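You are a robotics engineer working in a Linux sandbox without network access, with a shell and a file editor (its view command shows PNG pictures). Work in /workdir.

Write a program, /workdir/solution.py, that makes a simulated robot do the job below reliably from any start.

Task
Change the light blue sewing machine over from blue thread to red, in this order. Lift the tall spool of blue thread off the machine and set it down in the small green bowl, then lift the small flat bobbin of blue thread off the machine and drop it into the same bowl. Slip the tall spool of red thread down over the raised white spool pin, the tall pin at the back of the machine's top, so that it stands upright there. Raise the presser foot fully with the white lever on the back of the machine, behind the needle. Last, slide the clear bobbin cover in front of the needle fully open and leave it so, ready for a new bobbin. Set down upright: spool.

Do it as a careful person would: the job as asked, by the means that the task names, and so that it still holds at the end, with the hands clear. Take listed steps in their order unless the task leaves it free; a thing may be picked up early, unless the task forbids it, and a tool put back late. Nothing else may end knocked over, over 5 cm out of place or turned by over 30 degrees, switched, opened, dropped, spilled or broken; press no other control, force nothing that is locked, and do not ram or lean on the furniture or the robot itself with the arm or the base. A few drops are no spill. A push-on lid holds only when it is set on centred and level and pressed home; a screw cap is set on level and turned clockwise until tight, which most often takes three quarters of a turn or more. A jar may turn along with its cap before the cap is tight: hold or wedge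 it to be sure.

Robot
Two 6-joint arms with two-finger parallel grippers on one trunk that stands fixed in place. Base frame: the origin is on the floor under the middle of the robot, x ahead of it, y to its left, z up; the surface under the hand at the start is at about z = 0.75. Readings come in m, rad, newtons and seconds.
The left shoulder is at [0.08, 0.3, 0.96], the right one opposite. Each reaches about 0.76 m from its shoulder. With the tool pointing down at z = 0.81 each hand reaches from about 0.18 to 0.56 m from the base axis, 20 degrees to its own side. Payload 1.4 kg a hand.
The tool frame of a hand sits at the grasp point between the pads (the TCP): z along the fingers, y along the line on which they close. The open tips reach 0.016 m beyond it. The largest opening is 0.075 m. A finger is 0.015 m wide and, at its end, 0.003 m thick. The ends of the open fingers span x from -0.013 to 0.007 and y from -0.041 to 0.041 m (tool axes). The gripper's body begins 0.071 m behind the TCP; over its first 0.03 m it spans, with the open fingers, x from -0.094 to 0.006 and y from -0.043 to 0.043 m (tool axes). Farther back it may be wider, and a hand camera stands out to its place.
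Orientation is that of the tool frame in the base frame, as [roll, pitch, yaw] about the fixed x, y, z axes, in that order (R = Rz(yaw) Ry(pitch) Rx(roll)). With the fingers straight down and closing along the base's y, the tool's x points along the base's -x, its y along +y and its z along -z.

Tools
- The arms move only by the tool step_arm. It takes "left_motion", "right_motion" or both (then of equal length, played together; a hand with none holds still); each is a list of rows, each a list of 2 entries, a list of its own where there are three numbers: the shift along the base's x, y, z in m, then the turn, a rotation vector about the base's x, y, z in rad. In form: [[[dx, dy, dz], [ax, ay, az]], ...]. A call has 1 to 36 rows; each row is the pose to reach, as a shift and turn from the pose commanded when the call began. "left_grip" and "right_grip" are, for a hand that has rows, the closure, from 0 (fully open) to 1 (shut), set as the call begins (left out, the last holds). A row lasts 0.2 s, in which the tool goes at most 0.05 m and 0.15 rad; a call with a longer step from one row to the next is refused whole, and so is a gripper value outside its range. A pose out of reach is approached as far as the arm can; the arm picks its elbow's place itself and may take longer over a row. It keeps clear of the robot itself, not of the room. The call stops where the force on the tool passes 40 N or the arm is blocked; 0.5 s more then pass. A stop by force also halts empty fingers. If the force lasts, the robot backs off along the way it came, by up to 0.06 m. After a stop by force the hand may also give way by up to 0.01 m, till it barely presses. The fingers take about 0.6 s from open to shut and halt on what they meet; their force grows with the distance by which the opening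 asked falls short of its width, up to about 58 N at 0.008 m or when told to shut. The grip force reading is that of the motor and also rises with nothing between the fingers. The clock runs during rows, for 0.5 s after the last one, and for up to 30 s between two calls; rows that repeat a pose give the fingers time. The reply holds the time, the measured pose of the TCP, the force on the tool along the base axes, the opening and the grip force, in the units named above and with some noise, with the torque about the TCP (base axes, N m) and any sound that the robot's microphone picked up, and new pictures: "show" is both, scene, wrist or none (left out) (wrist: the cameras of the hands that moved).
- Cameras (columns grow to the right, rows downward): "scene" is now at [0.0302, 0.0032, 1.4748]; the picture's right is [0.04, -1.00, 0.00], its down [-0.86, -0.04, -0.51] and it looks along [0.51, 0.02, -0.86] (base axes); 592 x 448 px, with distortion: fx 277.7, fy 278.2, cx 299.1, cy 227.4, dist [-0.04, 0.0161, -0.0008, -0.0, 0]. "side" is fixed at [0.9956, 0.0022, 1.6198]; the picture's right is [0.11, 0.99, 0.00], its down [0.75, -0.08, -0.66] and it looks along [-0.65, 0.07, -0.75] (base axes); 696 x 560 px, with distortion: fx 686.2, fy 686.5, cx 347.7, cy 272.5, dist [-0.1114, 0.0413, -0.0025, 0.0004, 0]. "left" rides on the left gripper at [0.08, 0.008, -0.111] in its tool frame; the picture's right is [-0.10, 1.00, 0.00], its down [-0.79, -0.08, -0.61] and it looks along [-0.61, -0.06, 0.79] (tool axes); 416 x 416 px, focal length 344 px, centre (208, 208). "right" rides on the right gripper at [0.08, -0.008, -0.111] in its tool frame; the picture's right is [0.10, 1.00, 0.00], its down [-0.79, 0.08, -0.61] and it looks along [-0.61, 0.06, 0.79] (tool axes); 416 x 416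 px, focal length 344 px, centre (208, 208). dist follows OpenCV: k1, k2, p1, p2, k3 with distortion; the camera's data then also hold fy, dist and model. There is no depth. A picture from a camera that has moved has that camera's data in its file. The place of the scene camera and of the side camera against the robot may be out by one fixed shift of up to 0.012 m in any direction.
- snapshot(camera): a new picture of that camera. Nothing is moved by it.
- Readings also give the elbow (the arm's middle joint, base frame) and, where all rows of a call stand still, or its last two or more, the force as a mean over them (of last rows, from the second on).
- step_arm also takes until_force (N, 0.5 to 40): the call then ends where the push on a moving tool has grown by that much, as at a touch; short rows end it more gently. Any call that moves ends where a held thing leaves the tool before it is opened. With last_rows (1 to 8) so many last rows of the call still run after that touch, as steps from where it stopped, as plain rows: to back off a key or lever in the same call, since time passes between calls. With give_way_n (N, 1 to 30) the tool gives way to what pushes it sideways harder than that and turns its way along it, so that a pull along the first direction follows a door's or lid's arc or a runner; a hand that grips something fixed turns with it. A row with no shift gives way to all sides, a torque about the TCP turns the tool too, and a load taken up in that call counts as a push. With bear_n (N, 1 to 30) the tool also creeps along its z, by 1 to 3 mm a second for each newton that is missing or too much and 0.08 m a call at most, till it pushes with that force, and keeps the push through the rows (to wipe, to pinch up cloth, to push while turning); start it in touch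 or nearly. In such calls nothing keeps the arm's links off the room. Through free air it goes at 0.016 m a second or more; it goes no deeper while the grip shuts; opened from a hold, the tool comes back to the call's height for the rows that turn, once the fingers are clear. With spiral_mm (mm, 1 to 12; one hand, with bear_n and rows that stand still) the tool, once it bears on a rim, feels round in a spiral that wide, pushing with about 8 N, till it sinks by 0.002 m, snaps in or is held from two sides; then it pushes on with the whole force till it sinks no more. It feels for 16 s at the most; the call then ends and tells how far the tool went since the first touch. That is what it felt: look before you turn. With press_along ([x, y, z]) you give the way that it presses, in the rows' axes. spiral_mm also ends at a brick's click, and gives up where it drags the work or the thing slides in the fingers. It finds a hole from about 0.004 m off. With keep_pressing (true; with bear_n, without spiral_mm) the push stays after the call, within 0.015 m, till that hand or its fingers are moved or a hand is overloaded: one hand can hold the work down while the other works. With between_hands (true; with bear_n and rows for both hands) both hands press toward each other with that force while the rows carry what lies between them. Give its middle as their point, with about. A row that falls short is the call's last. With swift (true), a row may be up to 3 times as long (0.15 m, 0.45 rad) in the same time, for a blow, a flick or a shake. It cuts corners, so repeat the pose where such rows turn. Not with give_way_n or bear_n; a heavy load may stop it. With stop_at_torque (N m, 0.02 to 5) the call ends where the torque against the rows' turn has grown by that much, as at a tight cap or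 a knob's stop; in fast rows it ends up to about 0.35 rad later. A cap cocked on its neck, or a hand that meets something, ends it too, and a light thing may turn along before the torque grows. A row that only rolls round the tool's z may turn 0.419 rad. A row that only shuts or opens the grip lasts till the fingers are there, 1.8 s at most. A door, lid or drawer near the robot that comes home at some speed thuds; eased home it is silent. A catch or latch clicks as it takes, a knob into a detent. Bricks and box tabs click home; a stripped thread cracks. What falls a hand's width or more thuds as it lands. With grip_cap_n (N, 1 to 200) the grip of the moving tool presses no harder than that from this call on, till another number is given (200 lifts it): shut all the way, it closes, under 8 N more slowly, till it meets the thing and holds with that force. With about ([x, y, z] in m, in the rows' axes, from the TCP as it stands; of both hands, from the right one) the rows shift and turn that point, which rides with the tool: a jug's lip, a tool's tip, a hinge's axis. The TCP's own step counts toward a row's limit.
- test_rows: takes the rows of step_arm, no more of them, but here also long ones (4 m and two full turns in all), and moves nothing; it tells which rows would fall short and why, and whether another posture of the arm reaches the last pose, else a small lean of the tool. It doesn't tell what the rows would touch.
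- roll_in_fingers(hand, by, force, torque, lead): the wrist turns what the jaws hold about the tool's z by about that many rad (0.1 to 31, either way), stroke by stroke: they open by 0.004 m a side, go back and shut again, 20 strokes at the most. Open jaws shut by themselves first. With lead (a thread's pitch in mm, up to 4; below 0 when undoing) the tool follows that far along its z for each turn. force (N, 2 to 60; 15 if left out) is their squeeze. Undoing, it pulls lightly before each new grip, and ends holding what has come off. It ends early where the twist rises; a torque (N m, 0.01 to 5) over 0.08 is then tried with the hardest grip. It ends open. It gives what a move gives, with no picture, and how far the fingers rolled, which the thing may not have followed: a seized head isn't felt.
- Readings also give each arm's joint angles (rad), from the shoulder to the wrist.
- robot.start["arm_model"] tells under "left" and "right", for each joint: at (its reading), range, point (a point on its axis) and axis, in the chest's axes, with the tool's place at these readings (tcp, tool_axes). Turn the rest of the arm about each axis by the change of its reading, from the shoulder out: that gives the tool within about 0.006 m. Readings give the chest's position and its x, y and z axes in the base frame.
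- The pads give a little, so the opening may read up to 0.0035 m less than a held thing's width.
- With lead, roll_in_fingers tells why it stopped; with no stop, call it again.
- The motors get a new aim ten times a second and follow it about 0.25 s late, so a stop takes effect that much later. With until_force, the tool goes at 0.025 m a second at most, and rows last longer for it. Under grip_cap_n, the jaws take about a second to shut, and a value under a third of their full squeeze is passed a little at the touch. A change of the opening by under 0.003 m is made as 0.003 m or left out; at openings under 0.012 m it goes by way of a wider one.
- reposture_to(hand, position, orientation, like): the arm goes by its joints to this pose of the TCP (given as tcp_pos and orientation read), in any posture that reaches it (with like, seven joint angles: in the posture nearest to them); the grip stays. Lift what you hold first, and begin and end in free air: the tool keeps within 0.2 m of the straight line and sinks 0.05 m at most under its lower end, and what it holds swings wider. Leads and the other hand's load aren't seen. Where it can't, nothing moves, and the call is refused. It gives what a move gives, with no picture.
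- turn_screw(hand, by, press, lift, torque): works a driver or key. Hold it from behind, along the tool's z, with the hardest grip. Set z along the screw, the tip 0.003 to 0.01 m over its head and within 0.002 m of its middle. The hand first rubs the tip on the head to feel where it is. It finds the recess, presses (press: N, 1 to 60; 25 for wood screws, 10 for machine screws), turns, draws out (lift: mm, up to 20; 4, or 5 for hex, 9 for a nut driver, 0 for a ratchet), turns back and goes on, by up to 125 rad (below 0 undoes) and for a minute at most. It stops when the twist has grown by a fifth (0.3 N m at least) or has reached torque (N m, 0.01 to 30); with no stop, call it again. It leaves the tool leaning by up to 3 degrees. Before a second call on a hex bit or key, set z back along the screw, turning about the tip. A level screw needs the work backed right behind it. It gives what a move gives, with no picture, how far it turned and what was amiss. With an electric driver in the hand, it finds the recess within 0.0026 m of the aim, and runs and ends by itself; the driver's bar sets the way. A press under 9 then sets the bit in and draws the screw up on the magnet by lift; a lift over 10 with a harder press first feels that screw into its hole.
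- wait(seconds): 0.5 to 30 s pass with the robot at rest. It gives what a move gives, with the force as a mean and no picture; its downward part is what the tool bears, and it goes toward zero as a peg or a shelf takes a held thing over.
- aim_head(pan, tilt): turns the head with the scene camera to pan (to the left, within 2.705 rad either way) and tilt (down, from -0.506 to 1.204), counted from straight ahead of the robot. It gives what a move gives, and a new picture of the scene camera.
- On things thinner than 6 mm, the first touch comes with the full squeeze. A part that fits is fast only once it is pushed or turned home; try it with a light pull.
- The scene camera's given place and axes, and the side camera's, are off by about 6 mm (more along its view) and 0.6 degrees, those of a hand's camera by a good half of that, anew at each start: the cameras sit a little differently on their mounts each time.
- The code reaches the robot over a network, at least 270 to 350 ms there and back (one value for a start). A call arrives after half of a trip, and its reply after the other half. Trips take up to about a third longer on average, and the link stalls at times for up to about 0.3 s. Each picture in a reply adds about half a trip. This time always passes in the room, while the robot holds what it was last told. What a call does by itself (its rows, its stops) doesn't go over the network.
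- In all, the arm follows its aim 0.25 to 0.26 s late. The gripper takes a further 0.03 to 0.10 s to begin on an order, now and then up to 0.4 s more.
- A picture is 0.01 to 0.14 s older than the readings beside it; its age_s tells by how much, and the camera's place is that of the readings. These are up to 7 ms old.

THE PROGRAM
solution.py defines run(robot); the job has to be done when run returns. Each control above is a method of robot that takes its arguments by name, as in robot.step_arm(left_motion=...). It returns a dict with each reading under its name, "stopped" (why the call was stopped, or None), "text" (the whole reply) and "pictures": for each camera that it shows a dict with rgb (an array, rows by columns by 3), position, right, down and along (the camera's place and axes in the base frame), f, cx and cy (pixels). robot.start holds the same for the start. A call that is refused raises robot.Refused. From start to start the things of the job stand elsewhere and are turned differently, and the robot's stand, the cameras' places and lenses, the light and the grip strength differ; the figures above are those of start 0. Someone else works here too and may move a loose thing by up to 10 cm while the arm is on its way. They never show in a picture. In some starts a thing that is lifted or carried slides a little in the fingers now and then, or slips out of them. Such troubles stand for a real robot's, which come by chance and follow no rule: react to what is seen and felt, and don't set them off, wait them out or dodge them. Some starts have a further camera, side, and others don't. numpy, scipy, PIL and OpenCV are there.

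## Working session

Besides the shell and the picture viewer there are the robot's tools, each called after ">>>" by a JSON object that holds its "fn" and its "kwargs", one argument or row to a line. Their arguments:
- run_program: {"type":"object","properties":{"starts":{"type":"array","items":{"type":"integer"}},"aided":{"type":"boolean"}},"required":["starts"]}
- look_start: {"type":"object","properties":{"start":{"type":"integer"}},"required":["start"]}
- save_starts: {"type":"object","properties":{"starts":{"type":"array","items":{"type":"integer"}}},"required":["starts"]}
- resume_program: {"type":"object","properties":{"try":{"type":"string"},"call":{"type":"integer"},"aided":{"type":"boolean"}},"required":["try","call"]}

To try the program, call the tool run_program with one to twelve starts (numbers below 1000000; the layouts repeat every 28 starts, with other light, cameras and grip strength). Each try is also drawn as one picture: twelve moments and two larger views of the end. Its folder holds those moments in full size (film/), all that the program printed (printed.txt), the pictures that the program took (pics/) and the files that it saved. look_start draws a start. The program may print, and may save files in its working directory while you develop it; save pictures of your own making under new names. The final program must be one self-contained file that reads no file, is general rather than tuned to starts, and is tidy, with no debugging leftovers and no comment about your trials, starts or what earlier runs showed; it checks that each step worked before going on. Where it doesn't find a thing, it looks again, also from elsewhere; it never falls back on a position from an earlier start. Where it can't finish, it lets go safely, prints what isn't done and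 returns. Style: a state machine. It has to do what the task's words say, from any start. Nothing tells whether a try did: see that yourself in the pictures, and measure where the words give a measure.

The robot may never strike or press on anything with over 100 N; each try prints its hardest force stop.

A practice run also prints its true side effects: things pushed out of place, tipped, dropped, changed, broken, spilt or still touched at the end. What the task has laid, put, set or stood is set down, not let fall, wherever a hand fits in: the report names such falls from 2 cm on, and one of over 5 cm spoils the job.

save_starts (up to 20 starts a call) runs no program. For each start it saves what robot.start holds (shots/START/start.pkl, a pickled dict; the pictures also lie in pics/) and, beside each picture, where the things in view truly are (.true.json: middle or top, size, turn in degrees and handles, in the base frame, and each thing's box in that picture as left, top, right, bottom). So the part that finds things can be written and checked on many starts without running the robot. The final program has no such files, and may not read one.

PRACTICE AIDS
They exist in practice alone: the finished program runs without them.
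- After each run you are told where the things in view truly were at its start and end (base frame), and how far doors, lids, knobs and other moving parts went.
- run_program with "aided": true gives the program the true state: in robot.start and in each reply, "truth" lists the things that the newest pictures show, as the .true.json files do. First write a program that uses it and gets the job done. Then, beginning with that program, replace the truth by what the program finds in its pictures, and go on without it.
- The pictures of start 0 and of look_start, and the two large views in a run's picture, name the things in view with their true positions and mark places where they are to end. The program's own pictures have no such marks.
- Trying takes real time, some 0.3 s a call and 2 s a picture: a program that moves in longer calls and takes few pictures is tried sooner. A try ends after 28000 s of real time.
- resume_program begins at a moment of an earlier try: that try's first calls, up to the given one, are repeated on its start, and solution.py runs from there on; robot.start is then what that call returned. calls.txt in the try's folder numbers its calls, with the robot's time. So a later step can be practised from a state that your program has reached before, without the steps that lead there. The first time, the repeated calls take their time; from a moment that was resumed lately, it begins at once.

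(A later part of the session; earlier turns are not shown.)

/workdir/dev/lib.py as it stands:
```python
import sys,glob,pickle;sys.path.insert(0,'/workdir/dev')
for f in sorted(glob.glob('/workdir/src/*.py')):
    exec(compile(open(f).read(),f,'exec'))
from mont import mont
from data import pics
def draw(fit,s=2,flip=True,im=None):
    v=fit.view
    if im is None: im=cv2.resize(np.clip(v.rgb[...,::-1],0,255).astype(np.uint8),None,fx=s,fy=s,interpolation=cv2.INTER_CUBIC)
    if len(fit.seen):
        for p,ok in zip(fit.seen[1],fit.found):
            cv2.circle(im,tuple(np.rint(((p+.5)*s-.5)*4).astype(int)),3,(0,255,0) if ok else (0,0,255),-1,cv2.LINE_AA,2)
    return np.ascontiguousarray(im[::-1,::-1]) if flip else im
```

```bash
cd /workdir && ls . src dev runs | head -100 && wc -l src/*.py && cat build.sh dev/hook.py dev/show.py dev/ed.py
```

```text
.:
build.sh
dev
pics
runs
shots
solution.py
src
start0

dev:
P1.pkl
P2.pkl
ba.py
ba38.pkl
ba38b.pkl
ba38c.pkl
bl.py
data.py
e1.py
e2.py
e3.py
ed.py
em.py
errfit.py
errfit2.py
explib.py
fake.py
fitfinger.py
fitfinger2.py
fitmach.py
fr.py
fr2.py
gauge.py
hook.py
joint.py
kin.py
lagdata.py
lay.py
lib.py
ls.py
machine_param.py
mont.py
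poses38.pkl
rect.py
show.py
x0.py
x1.py
x2.py
x3.py
x4.py
x5.py
x6.py

runs:
003_start0
004_start38
005_start21
006_start21
007_start26
008_start26
009_start0
009_start21
009_start38
010_start26
011_start38
012_start38
013_start38
014_start38
015_start38
016_start38
017_start21
018_start0
019_start0
020_start0
021_start1
022_start1
022_start21
022_start38
022_start4

src:
a_geom.py
b_shapes.py
c_models.py
d_view.py
e_chain.py
f_room.py
g_arm.py
h_find.py
i_plan.py
j_job.py
  139 src/a_geom.py
  148 src/b_shapes.py
  199 src/c_models.py
  180 src/d_view.py
  155 src/e_chain.py
  110 src/f_room.py
  333 src/g_arm.py
  103 src/h_find.py
   41 src/i_plan.py
  426 src/j_job.py
 1834 total
#!/bin/bash
# build.sh [dev files...] : solution.py from src/ plus the given development files
cd /workdir; cat src/*.py "$@" > solution.py; python -c "import ast;ast.parse(open('solution.py').read())"; wc -l solution.py


# ================= development only =================
import pickle, time, traceback
np.set_printoptions(linewidth=200, suppress=True, precision=1)
SC = np.r_[[1e3] * 3, [57.3] * 3]
LOG = []; FITS = []; VIEWS = []; JOB = []; T0 = time.time()
def N(): return '#%d' % (len(LOG) - 1)
def hp(T): return '%s h%.0f p%.0f' % (place(T) * 1e3, heading_of(T[:3, 2] - .5 * T[:3, 0]), -np.degrees(np.arcsin(T[2, 2])))
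class Logged:
    def __init__(s, r): s._r = r; s.start = r.start; s.Refused = r.Refused; LOG.append(dict(name='start', kw={}, o=r.start))
    def __getattr__(s, n):
        def call(**kw):
            o = getattr(s._r, n)(**kw); LOG.append(dict(name=n, kw=kw, o=o))
            if o.get('stopped'): print(' ', N(), 'stopped:', o['stopped'])
            for l in o.get('text', '').split('\n'):
                if l.startswith('heard'): print(' ', N(), l)
            return o
        return call
_fit_init = Fit.__init__
_refine = Fit._refine
def _ref(s, reach):
    index, _, pixels, normals, mix, by_twist = s._samples(3.0)
    keep = s.view.is_clear(pixels + 2 * normals) & s.view.is_clear(pixels - 2 * normals)
    s.pixels = pixels[keep]; _refine(s, reach)
Fit._refine = _ref
def _fit(s, *a, **k):
    _fit_init(s, *a, **k)
    FITS.append(dict(call=len(LOG) - 1, names=sorted(set(map(str, s.shape.name))), guess=s.guess, pose=s.pose, info=s.information, count=s.count, share=s.share,
                     pixels=s.pixels, found=s.found, camera=s.view.camera, cov=s.covariance, size=s.view.width))
Fit.__init__ = _fit
def last(): return '%d %.2f' % (FITS[-1]['count'], FITS[-1]['share'])
def wrap(owner, name, after=None, before=None):
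    old = owner[name] if isinstance(owner, dict) else getattr(owner, name)
    def new(*a, **k):
        b = before(*a, **k) if before else None
        r = old(*a, **k)
        if after: after(r, b, *a, **k)
        return r
    owner.__setitem__(name, new) if isinstance(owner, dict) else setattr(owner, name, new)
def _corr(g, before, s, view):
    print(' ', N(), s.side[0], 'look', last(), 'ok' if g else 'BAD', 'moved', difference(s.tool, before) * SC, 'at', hp(s.tool))
    VIEWS.append(dict(call=len(LOG) - 1, side=s.side, camera=view.camera, tool=s.tool, q=s.q, good=g, fit=len(FITS) - 1, clear=view.clear.copy(), gap=s.gap, mount=s.camera,
                      held=s.held, errors=s.calibration.errors))
wrap(Arm, 'correct', _corr, lambda s, v: s.tool)
wrap(Arm, 'calibrate', lambda r, b, s: print('  offsets', s.side, np.degrees(s.calibration.errors[:6])))
wrap(Arm, 'glide', lambda r, b, s, T, *a, **k: print(' ', N(), 'glide miss', difference(s.tool, T) * SC, 'q3 %.2f' % s.q[2]))
wrap(Arm, 'set_gap', lambda r, b, s, *a, **k: print(' ', N(), 'gap %.1f' % (s.gap * 1e3)))
wrap(globals(), 'recognise', lambda r, b, v, thing, foot, d: print('    recognise', thing.name, last(), None if r is None else place(r) * 1e3, 'guess', place(foot) * 1e3, 'lying' * int(is_lying(foot))))
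wrap(Job, 'feel_hold', lambda r, b, s, v: print('    hold', r, last(), pose_twist(inv(b) @ s.arm.held) * SC), lambda s, v: s.arm.held)
def _off(r, b, s):
    print('    => offset', r * 1e3, 'miss', (r + r[2] * s.arm.dip_way(place(s.arm.held))[0])[:2] * 1e3, 'kin', (place(s.arm.tool @ s.arm.held) - PIN_TIP) * 1e3, 'lean %.1f' % s.lean(),
          'fits', ['%d %.2f' % (f['count'], f['share']) for f in FITS[-3:]], [np.round((place(f['camera'] @ f['pose']) - place(PIN)) * 1e3, 1).tolist() for f in FITS[-2:]], truths('spool pin'))
wrap(Job, 'offset_from_pin', _off)
wrap(globals(), 'blue_in_bowl', lambda r, *a: print('    blue in bowl %.0f' % (r * 1e6)))
wrap(globals(), 'opening', lambda r, *a: print('    opening', r, [(f['count'], round(f['share'], 2)) for f in FITS[-5:]], truths()))
def truths(*names):
    o = LOG[-1]['o']
    if not JOB or JOB[0].base is None: return []
    return [(t['name'], t.get('now')) for t in o.get('truth', []) if 'centre' in t and t['name'] in (names or ('presser foot lever', 'bobbin cover'))]
for _s in State:
    if _s is not State.END: wrap(Job, _s.name.lower(), None, lambda s, n=_s.name: (JOB.append(s), print('==', n, N(), 't=%.0f' % (time.time() - T0)) if n != 'NEXT_STEP' else None))
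STRICT = 2
def _strict(s):
    global STRICT
    STRICT -= 1
    if STRICT < 0: raise SystemError('dev stop')
wrap(Job, 'recover', None, _strict)
_run = run
def run(robot):
    import sys; out, sys.stdout = sys.stdout, open('out.txt', 'w')
    try: _run(Logged(robot))
    except SystemError: print('DEV STOP')
    except Exception: traceback.print_exc(file=sys.stdout)
    finally: pickle.dump(dict(log=LOG, fits=FITS, views=VIEWS, base=JOB[0].base if JOB else None), open('log.pkl', 'wb')); sys.stdout.close(); sys.stdout = out; print(''.join(l for l in open('out.txt') if l[0] not in ' =' and l[:4] != 'Done')[-700:])
from lib import *
import os
def load(run):
    d=sorted(glob.glob(f'/workdir/runs/{int(run):03d}_*'))[0];return pickle.load(open(d+'/log.pkl','rb'))
def picture(D,call):
    o=D['log'][call]['o'];return list(o['pictures'].items())[0]
def overlay(D,call,s=1.5,fits=True):
    c,p=picture(D,call);im=cv2.resize(p['rgb'][...,::-1],None,fx=s,fy=s,interpolation=cv2.INTER_CUBIC)
    for f in D['fits'] if fits else ():
        if f['call']==call and f['size']==p['rgb'].shape[1]:
            for px,ok in zip(f['pixels'],f['found']): cv2.circle(im,tuple(np.rint(((px+.5)*s-.5)*4).astype(int)),3,(0,255,0) if ok else (0,0,255),-1,cv2.LINE_AA,2)
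    return np.ascontiguousarray(im[::-1,::-1]) if c in('left','right') else im
if __name__=='__main__':
    D=load(sys.argv[1]);calls=[i for i,e in enumerate(D['log']) if i and e['o'].get('pictures')]
    a=sys.argv[2] if len(sys.argv)>2 else ':'
    if ':' in a:
        lo,hi=a.split(':');calls=[c for c in calls if int(lo or 0)<=c<=int(hi or 1e9)]
    else: calls=list(map(int,a.split(',')))
    s=float(sys.argv[3]) if len(sys.argv)>3 else 1
    print(calls)
    mont([overlay(D,c,s*(416/picture(D,c)[1]['rgb'].shape[1]),len(sys.argv)<5) for c in calls],'/tmp/m.png',max(1,min(len(calls),int(1700/416/s))),1,labels=calls)
def crop(D,call,pt,half,out=400,fits=False):
    V=[v for v in D['views'] if v['call']==call][0];c,p=picture(D,call);v=View(p)
    u=v.project(apply(inv(V['camera']),pt));d=length(apply(inv(V['camera']),pt));h=half*MM/d*344
    A=np.array([[-2*h/out,0,u[0]+h],[0,-2*h/out,u[1]+h]])
    im=cv2.warpAffine(p['rgb'][...,::-1].copy(),A,(out,out),flags=cv2.INTER_CUBIC|cv2.WARP_INVERSE_MAP)
    for f in D['fits'] if fits else ():
        if f['call']==call:
            for px,ok in zip(f['pixels'],f['found']): cv2.circle(im,tuple(np.rint((u+h-px)*out/2/h*4).astype(int)),4,(0,255,0) if ok else (0,0,255),-1,cv2.LINE_AA,2)
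    return im
def getview(D,call):
    V=[v for v in D['views'] if v['call']==call][0];v=View(picture(D,call)[1]);v.clear=V['clear'].copy();v.camera=V['camera'];return v
def ortho(D,call,origin,ex,ey,w,h,s=6,grid_=10):
    "picture rectified onto a plane (mm); origin is the lower left corner"
    v=getview(D,call);a,b=np.meshgrid(np.arange(w*s)/s,h-np.arange(h*s)/s)
    P=(np.array(origin)+a[...,None]*np.array(ex)+b[...,None]*np.array(ey))*MM
    u=v.project(apply(inv(v.camera),P.reshape(-1,3))).reshape(h*s,w*s,2).astype(np.float32)
    im=cv2.remap(v.rgb[...,::-1].astype(np.uint8),u,None,cv2.INTER_CUBIC)
    for k in range(0,w,grid_):
        for l in range(0,h,grid_): cv2.circle(im,(k*s,(h-l)*s),1,(0,0,255),-1)
        cv2.putText(im,str(int(np.dot(origin,ex)+k)),(k*s,h*s-3),0,.35,(0,255,255))
    for l in range(0,h,grid_): cv2.putText(im,str(int(np.dot(origin,ey)+l)),(0,(h-l)*s),0,.35,(0,255,255))
    return im
def sub(p,a,b):
    p='/workdir/'+p if '/' in p else [f for f in __import__('glob').glob('/workdir/src/'+p+'_*.py')][0]
    s=open(p).read(); assert s.count(a)>=1,(p,a); open(p,'w').write(s.replace(a,b))
def cut(p,a,b,new):
    p='/workdir/'+p if '/' in p else [f for f in __import__('glob').glob('/workdir/src/'+p+'_*.py')][0]
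    s=open(p).read(); i=s.index(a); j=s.index(b,i+1) if b else len(s); open(p,'w').write(s[:i]+new+s[j:])
```

```bash
cd /workdir && cat src/j_job.py
```

```text
# ---------------------------------------------------------------- the job

class State(Enum):
    """Each state is carried out by the Job's method of the same name, which returns the next one."""
    (SURVEY, NEXT_STEP, FIND, GRASP, CARRY, STAND_ON_TOP, STAND_IN_BOWL, DROP_IN_BOWL, CHECK_BOWL, SLIP_ON_PIN,
     RAISE_FOOT, OPEN_COVER, RECOVER, GIVE_UP, CLEAR_HANDS, END) = range(16)


Step = namedtuple('Step', 'words start reel delivery')
STEPS = (Step('find the sewing machine', State.SURVEY, None, None),
         Step('stand the blue spool in the bowl', State.FIND, BLUE_SPOOL, State.STAND_IN_BOWL),
         Step('drop the blue bobbin into the bowl', State.FIND, BOBBIN, State.DROP_IN_BOWL),
         Step('slip the red spool over the spool pin', State.FIND, RED_SPOOL, State.SLIP_ON_PIN),
         Step('raise the presser foot', State.RAISE_FOOT, None, None),
         Step('slide the bobbin cover open', State.OPEN_COVER, None, None))


class Job:
    PATIENCE = 12                                    # so often a state may be entered for one step
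    HOVER = 14 * MM                                  # the spool's height over the pin while it is being aimed

    def __init__(self, robot):
        self.robot = robot
        self.arms = [Arm(robot, side) for side in ('left', 'right')]
        self.arm = self.arms[0]                      # the one at work
        self.room = self.base = None
        self.places = {}
        self.cover = 0.0                             # how far it is open
        self.to_do = list(STEPS)

    def run(self):
        state, visits = State.NEXT_STEP, Counter()
        while state is not State.END:
            visits[state, len(self.to_do)] += 1
            if visits[state, len(self.to_do)] > self.PATIENCE:
                state = State.GIVE_UP
            try:
                state = getattr(self, state.name.lower())()
            except (Trouble, self.robot.Refused) as trouble:
                print(f'{state.name}: {trouble}')
                state = {State.GIVE_UP: State.CLEAR_HANDS, State.CLEAR_HANDS: State.END}.get(state, State.RECOVER)
        for step in self.to_do:
            print(f'Not done: {step.words}.')

    @property
    def reel(self):
        return self.to_do[0].reel

    def step_done(self):
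        print(f'Done: {self.to_do.pop(0).words}.')
        return State.NEXT_STEP

    def use(self, arm):
        arm.other.park()
        self.arm = arm

    def note(self, thing, foot):
        self.places[thing], self.room.solids[thing.name] = foot, thing.solid(foot)

    # ------------------------------------------------------------ searching

    def look(self):
        view = self.arm.look()
        if self.reel is BOBBIN:
            view.hide(apply(PIN, grid((-2.4, 2.4), (-2.4, 2.4), (0, 46)).T * MM), 1)
        return view

    def overview(self, camera):
        """A picture from a camera that does not ride on a hand, with the arms out of its way."""
        for arm in self.arms:
            arm.park()
        return View(self.robot.snapshot(camera=camera)['pictures'][camera])

    def look_at(self, point, swing=0, elevation=40, distance=230 * MM):
        """A picture of a point by the arm at work or, if the other one is much nearer to it, by that one."""
        for arm in sorted(self.arms, key=lambda arm: length(point - arm.shoulder) - 0.15 * (arm is self.arm) - bool(arm.load)):
            try:
                self.use(arm)
                arm.face(point, arm.bearing(point) + swing, elevation, distance, below=20 if arm.load else 10)
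                if not arm.load and arm.gap < 0.9 * arm.OPEN:
                    arm.set_gap(arm.OPEN)
                return self.look()
            except Trouble as trouble:
                print(trouble)

    def wide_views(self):
        for camera in ('scene', 'side'):
            if camera in self.robot.start['pictures']:
                view = self.overview(camera)
                view.camera = self.base @ view.camera
                yield view
        for point in ((30, 110, 0), (-180, 110, 0), (-80, -30, 236), (-320, -40, 0), (-150, -190, 0), (50, -200, 0)):
            view = self.look_at(mm(*point), elevation=45, distance=0.36)
            if view:
                yield view

    def guesses(self, thing):
        """Places near the machine where the thing may be."""
        if thing in self.places:
            yield self.places[thing]
        for view in self.wide_views():
            yield from [foot for score, foot in spot(view, thing) if score > 0.25 and length(place(foot) - MIDDLE) < 0.5][:2]

    def sight(self, view, thing, guess, doubt):
        """The pose of the thing as the picture shows it at or near the guess, or None."""
        foot = recognise(view, thing, guess, doubt)
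        floor = BOWL_FLOOR if thing is not BOWL and self.in_bowl(guess) else 0.0
        for score, other in spot(view, thing, floor) if foot is None else ():
            if foot is None and score > 0.5 and length(place(other) - place(guess)) < 0.15:
                foot = recognise(view, thing, other, 5)
        return foot

    def locate(self, thing):
        for guess in self.guesses(thing):
            view = self.look_at(apply(guess, thing.middle), distance=(280 if thing is BOWL else 220) * MM)
            foot = self.sight(view, thing, guess, 7) if view else None
            if foot is not None:
                return self.note(thing, foot)
        raise Trouble(f'the {thing.name} is nowhere to be seen')

    def confirm(self, view, thing, doubt):
        """The thing's pose from a closer picture; it has to be still about where it was."""
        last = self.places[thing]
        foot = self.sight(view, thing, last, doubt)
        if foot is not None:
            self.note(thing, foot)
        if foot is None or length(place(foot) - place(last)) > 4 * doubt * MM or foot[:3, 2] @ last[:3, 2] < 0.9:
            raise Trouble(f'the {thing.name} is not where it was')
        return foot

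    def opening_of(self, part, point, angles):
        """How far a moving part is open, by the first picture that shows it; `point` is given in the part's frame."""
        for swing, elevation in angles:
            view = self.look_at(apply(part.shut, point), swing, elevation, 200 * MM)
            share = opening(view, part) if view else None
            if share is not None:
                return share
        return 0.0

    def in_bowl(self, foot):
        return BOWL in self.places and length(place(foot) - place(self.places[BOWL])) < 50 * MM

    # ------------------------------------------------------------ planning

    def destinations(self):
        if self.reel is BOBBIN:
            return drop_spots(self.places[BOWL])
        return (PIN if self.reel is RED_SPOOL else shifted(self.places[BOWL], BOWL_FLOOR * UP)) @ SPINS

    def costs(self, feet, so_far):
        """Adds to a table of costs, by arm and grip, what it takes to leave the reel at one of these poses."""
        total = so_far.copy()
        for arm, cost in zip(self.arms, total):
            cost[np.isfinite(cost)] += ways(arm, self.reel, feet, self.reel.grips[np.isfinite(cost)]).cost
        return total

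    def detours(self):
        """For each rest spot, each arm and each grip: the cost of standing the reel there and delivering it afresh."""
        stand = np.array([self.costs(spot @ SPINS, np.zeros((2, len(self.reel.grips)))) for spot in REST_SPOTS])
        deliver = self.costs(self.destinations(), np.where(np.isfinite(stand).any(0), self.reel.insecurity, np.inf))
        return stand, (stand + deliver).min((1, 2))

    def way_to(self, feet):
        """The best way to bring the load, as it is held, to one of these poses."""
        cost, tool = ways(self.arm, self.reel, feet, inv(self.arm.held)[None])
        return Way(cost[0], tool[0])

    # ------------------------------------------------------------ handling

    def feel_hold(self, view):
        """Measure how the load sits in the fingers: it lies midway between the pads, but may slide and swing there."""
        arm, reel = self.arm, self.reel
        axis = arm.held[:3, 2]
        guess = pose(place(arm.held) * [1, 0, 1]) @ turned(np.degrees(np.arctan2(axis[0], axis[2])), BACK)
        for shift, turn in ((2, 4), (7, 18)):
            doubt = carried(spread([shift, 0.25, shift], [0.35, turn, 0.1]), pose(place(inv(guess))[2] * UP))
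            fit = Fit(view, reel.shape, inv(arm.camera) @ guess, doubt)
            if fit.count >= 10 and fit.share > 0.6:
                arm.held = arm.camera @ fit.pose
                return True
        return False

    def upright(self, spot, tool):
        """The tool pose nearest to `tool` at which the load stands upright on the spot."""
        return pose(place(spot)) @ turned(heading_of((tool @ self.arm.held)[:3, 0])) @ inv(self.arm.held)

    def release(self, foot):
        arm = self.arm
        arm.let_go(self.reel.opening)
        self.note(self.reel, foot)
        arm.glide(before(arm.tool), 6 * MM, afresh=True)

    def set_down(self, spot, tool):
        tool = self.upright(spot, tool)
        self.arm.glide(shifted(tool, 8 * MM * UP))
        if self.arm.lower(shifted(tool, -1.5 * MM * UP), 2.5 * MM) > 12 * MM:
            raise Trouble(f'the {self.reel.name} does not get down')
        self.release(pose(np.r_[place(self.arm.tool @ self.arm.held)[:2], place(spot)[2]]))

    def put_on(self, spots, onward):
        """Stand the load on the spot that costs least, together with what follows from there."""
        options = [self.way_to(spot @ SPINS) for spot in spots]
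        cost = np.array([way.cost for way in options]) + onward
        if np.isinf(cost.min()):
            raise Trouble(f'there is no place to stand the {self.reel.name}')
        spot, tool = spots[cost.argmin()], options[cost.argmin()].tool
        self.arm.go(shifted(tool, lift_at(spot)), 12 * MM)
        self.feel_hold(self.look())
        self.set_down(spot, tool)

    def hover_over_bowl(self):
        """Bring the load over the bowl and look at both once more; returns the tool pose for letting go."""
        for near in (False, True):
            cost, tool = self.way_to(self.destinations())
            if np.isinf(cost):
                raise Trouble('the hand does not fit into the bowl')
            if near:
                return tool
            self.arm.go(shifted(tool, 60 * MM * UP))
            view = self.look()
            self.feel_hold(view)
            self.confirm(view, BOWL, 2.5)

    def lean(self):
        return np.degrees(np.arccos(min((self.arm.tool @ self.arm.held)[2, 2], 1)))

    def offset_from_pin(self):
        """Where the load's foot is from the pin's tip. Each hand camera tells it well across its line of sight."""
        arm = self.arm
        own, other = arm.look(), arm.other.look(beside_other=True)
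        if not self.feel_hold(own):
            raise Trouble('the spool does not show in the fingers')
        foot = arm.tool @ arm.held
        fit = Fit(other, self.reel.shape, inv(other.camera) @ foot, spread(2.5, [1.5, 1.5, 0.1]))
        weights, total = np.zeros((3, 3)), np.zeros(3)
        for view, foot in [(own, foot)] + [(other, other.camera @ fit.pose)] * (fit.share > 0.5):
            pin = Fit(view, BARE_PIN, inv(view.camera) @ PIN, spread(1.0, [0.3, 0.3, 0.01]))
            tip = apply(view.camera @ pin.pose if pin.share > 0.5 else PIN, PIN_TIP - place(PIN))
            sight = unit(tip - place(view.camera))
            weight = np.eye(3) - 0.98 * np.outer(sight, sight)
            weights, total = weights + weight, total + weight @ (place(foot) - tip)
        return np.linalg.solve(weights, total)

    def bring_fingertips(self, stations, awkward, touched):
        """Shut the hand that best works through one row of the stations, take it to the first, and return the row."""
        cost = np.array([arm.rate(stations, [0], [touched], 6 * MM) for arm in self.arms]) + awkward
        if np.isinf(cost.min()):
            raise Trouble('no hand gets there')
        side, row = np.unravel_index(cost.argmin(), cost.shape)
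        self.use(self.arms[side])
        self.arm.set_gap(0)
        self.arm.go(stations[row, 0], 15 * MM)
        self.arm.look()
        return stations[row]

    # ------------------------------------------------------------ states

    def next_step(self):
        return self.to_do[0].start if self.to_do else State.CLEAR_HANDS

    def survey(self):
        machine = find_machine(self.overview('scene'))
        if machine is None:
            raise Trouble('the machine is not in the picture')
        self.base = inv(machine)
        self.room = Room(self.base)
        self.note(BLUE_SPOOL, PIN)
        self.note(BOBBIN, WINDER)
        for arm, other in (self.arms, self.arms[::-1]):
            arm.move_in(self.room, self.base, other)
        for arm in self.arms[::-1]:
            self.use(arm)
            if not arm.calibrate():
                raise Trouble(f'the {arm.side} camera does not make out the machine')
        return self.step_done()

    def find(self):
        reel = self.reel
        if reel is not RED_SPOOL and BOWL not in self.places:
            self.locate(BOWL)
        self.locate(reel)
        foot = self.places[reel]
        there = length(place(foot) - place(PIN)) < 5 * MM if reel is RED_SPOOL else self.in_bowl(foot)
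        return self.step_done() if there and (reel is BOBBIN or not is_lying(foot)) else State.GRASP

    def grasp(self):
        reel, foot = self.reel, self.places[self.reel]
        takes = [ways(arm, reel, alike(reel, foot), reel.grips) for arm in self.arms]
        take = np.array([way.cost for way in takes]) + reel.insecurity
        cost = self.costs(self.destinations(), take)
        if cost.min() > 7:
            stand, onward = self.detours()
            cost = np.minimum(cost, take + (stand + onward[:, None, None]).min(0))
        if np.isinf(cost.min()):
            raise Trouble(f'no hand can take the {reel.name} where it is')
        side, grip = np.unravel_index(cost.argmin(), cost.shape)
        arm, hold = self.arms[side], inv(foot) @ takes[side].tool[grip]
        self.use(arm)
        arm.go(before(foot @ hold), 15 * MM)
        arm.set_gap(reel.opening)
        foot = self.confirm(self.look(), reel, 4)
        for _ in range(3):
            arm.glide(foot @ hold, 6 * MM)
            foot = self.confirm(self.look(), reel, 2.5)
            if length(place(inv(foot) @ arm.tool) - place(hold)) < 2 * MM:
                break
        arm.set_gap(0, grip_cap_n=25)
        if not arm.spans(reel):
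            arm.set_gap(reel.opening)
            raise Trouble(f'the fingers missed the {reel.name}')
        arm.load, arm.held = reel, inv(arm.tool) @ foot @ hold @ inv(reel.grips[grip])
        del self.room.solids[reel.name]
        arm.glide(shifted(arm.tool, lift_at(foot)), 4 * MM)
        return State.CARRY

    def carry(self):
        self.feel_hold(self.look())
        return self.to_do[0].delivery if np.isfinite(self.way_to(self.destinations()).cost) else State.STAND_ON_TOP

    def stand_on_top(self):
        self.put_on(REST_SPOTS, self.detours()[1])
        return State.FIND

    def stand_in_bowl(self):
        tool = self.hover_over_bowl()
        self.set_down(shifted(self.places[BOWL], BOWL_FLOOR * UP), tool)
        return State.FIND

    def drop_in_bowl(self):
        self.arm.glide(self.hover_over_bowl())
        self.release(self.places[BOWL])
        return State.CHECK_BOWL

    def check_bowl(self):
        for swing, elevation in ((0, 58), (45, 45), (-45, 45), (0, 35)):
            view = self.look_at(apply(self.places[BOWL], BOWL.middle), swing, elevation)
            spool = self.sight(view, BLUE_SPOOL, self.places[BLUE_SPOOL], 5) if view else None
            if spool is not None and not is_lying(spool) and blue_in_bowl(view, self.places[BOWL], spool) > 15 * MM ** 2:
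                return self.step_done()
        return State.FIND

    def slip_on_pin(self):
        arm, helper = self.arm, self.arm.other
        seated = self.way_to(self.destinations()).tool
        arm.go(self.upright(pose(PIN_TIP + self.HOVER * UP), seated), 15 * MM)
        heading = heading_of(seated[:3, 2]) + (85 if helper.side == 'right' else -85)
        helper.face(PIN_TIP, heading, 8, 210 * MM, 20 * MM)
        way = arm.dip_way(place(arm.held))[0]
        aim = PIN_TIP - self.HOVER * way
        for attempt in range(14):
            arm.settle(arm.posture_for(self.upright(pose(aim), seated)))
            offset = self.offset_from_pin()
            if length(offset + offset[2] * way) < (0.6 + 0.04 * attempt) * MM and self.lean() < 2.5:
                break
            aim = aim - (offset + self.HOVER * way) * max(0.8 / (attempt + 1), 0.35)
        else:
            raise Trouble('the spool does not come to rest over the pin')
        arm.dip(place(arm.held), offset[2] + 4 * MM)
        offset = self.offset_from_pin()
        if length(offset[:2]) > 2 * MM:
            raise Trouble('the spool missed the pin')
        seat = place(arm.tool @ arm.held) - offset + place(PIN) - PIN_TIP
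        if arm.lower(self.upright(pose(seat + MM * UP), seated), 4 * MM) > 15 * MM:
            raise Trouble('the spool does not get down on the pin')
        self.release(PIN)
        return State.FIND

    def raise_foot(self):
        heading, pitch, roll = grid(range(-140, -39, 10), range(-12, 25, 6), (-90, 90))
        under = hand_pose(apply(LEVER.shut, mm(0, 32, -41)), heading, pitch, roll) @ pose(mm(0, 0, -5))
        stations = np.stack([under @ pose(mm(0, 0, -35)), under, shifted(under, 50 * MM * UP)], 1)
        outside, under, raised = self.bring_fingertips(stations, (pitch / 15) ** 2 + ((heading + 90) / 40) ** 2, 'lever')
        self.arm.glide(under)
        self.look()
        self.arm.glide(raised, 4 * MM)
        self.arm.shove(8 * MM * UP)
        self.arm.glide(shifted(under, 25 * MM * UP), afresh=True)
        self.arm.glide(shifted(outside, 25 * MM * UP))
        if self.opening_of(LEVER, mm(0, 30, 5), ((0, 0), (-25, 10), (20, 20))) < 0.9:
            raise Trouble('the presser foot is not fully up')
        return self.step_done()

    def open_cover(self):
        lip = place(COVER.shut)
        heading, pitch, roll = grid(range(-20, 131, 10), range(16, 50, 4), (-40, -20, 0, 20, 40))
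        touch = hand_pose(lip + 10 * MM * BACK + self.cover * COVER.travel[:3], heading, pitch, roll) @ pose(-FINGERTIP)
        end = hand_pose(lip + COVER.travel[:3] - mm(0, 6, 12), heading, pitch, roll) @ pose(-FINGERTIP)
        stations = np.stack([shifted(touch, mm(0, -25, 20)), shifted(touch, 6 * MM * BACK), shifted(touch, 8 * MM * UP), end], 1)
        awkward = ((pitch - 26) / 20) ** 2 + ((heading - 80) / 60) ** 2 + (roll / 25) ** 2
        over = self.bring_fingertips(stations, awkward, 'bed')[2]
        arm = self.arm
        arm.glide(over)
        arm.glide(shifted(over, -12 * MM * UP), 3 * MM)
        arm.shove(-12 * MM * UP)
        arm.push((lip + COVER.travel[:3] - 3 * MM * BACK - apply(arm.tool, FINGERTIP)) * BACK, 28 * MM)
        arm.shove(20 * MM * UP)
        arm.glide(shifted(arm.tool, mm(0, -15, 20)), afresh=True)
        self.cover = self.opening_of(COVER, COVER.travel[:3], ((30, 30), (0, 25), (50, 40)))
        if self.cover < 0.93:
            raise Trouble('the cover is not fully open')
        return self.step_done()

    def recover(self):
        arm = self.arm
        if self.room and arm.calibration and arm.is_cramped():
            arm.glide(shifted(arm.tool, 45 * MM * UP) if arm.load else before(arm.tool), 5 * MM, afresh=True)
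        if not arm.load:
            return State.NEXT_STEP
        if self.reel is not RED_SPOOL:
            self.locate(BOWL)
        return State.CARRY

    def give_up(self):
        if self.arm.load:
            spots = np.r_[REST_SPOTS, TABLE_SPOTS]
            self.put_on(spots, np.zeros(len(spots)))
        return State.CLEAR_HANDS

    def clear_hands(self):
        for arm in (self.arm, self.arm.other):
            arm.park()
        return State.END


def run(robot):
    Job(robot).run()
```

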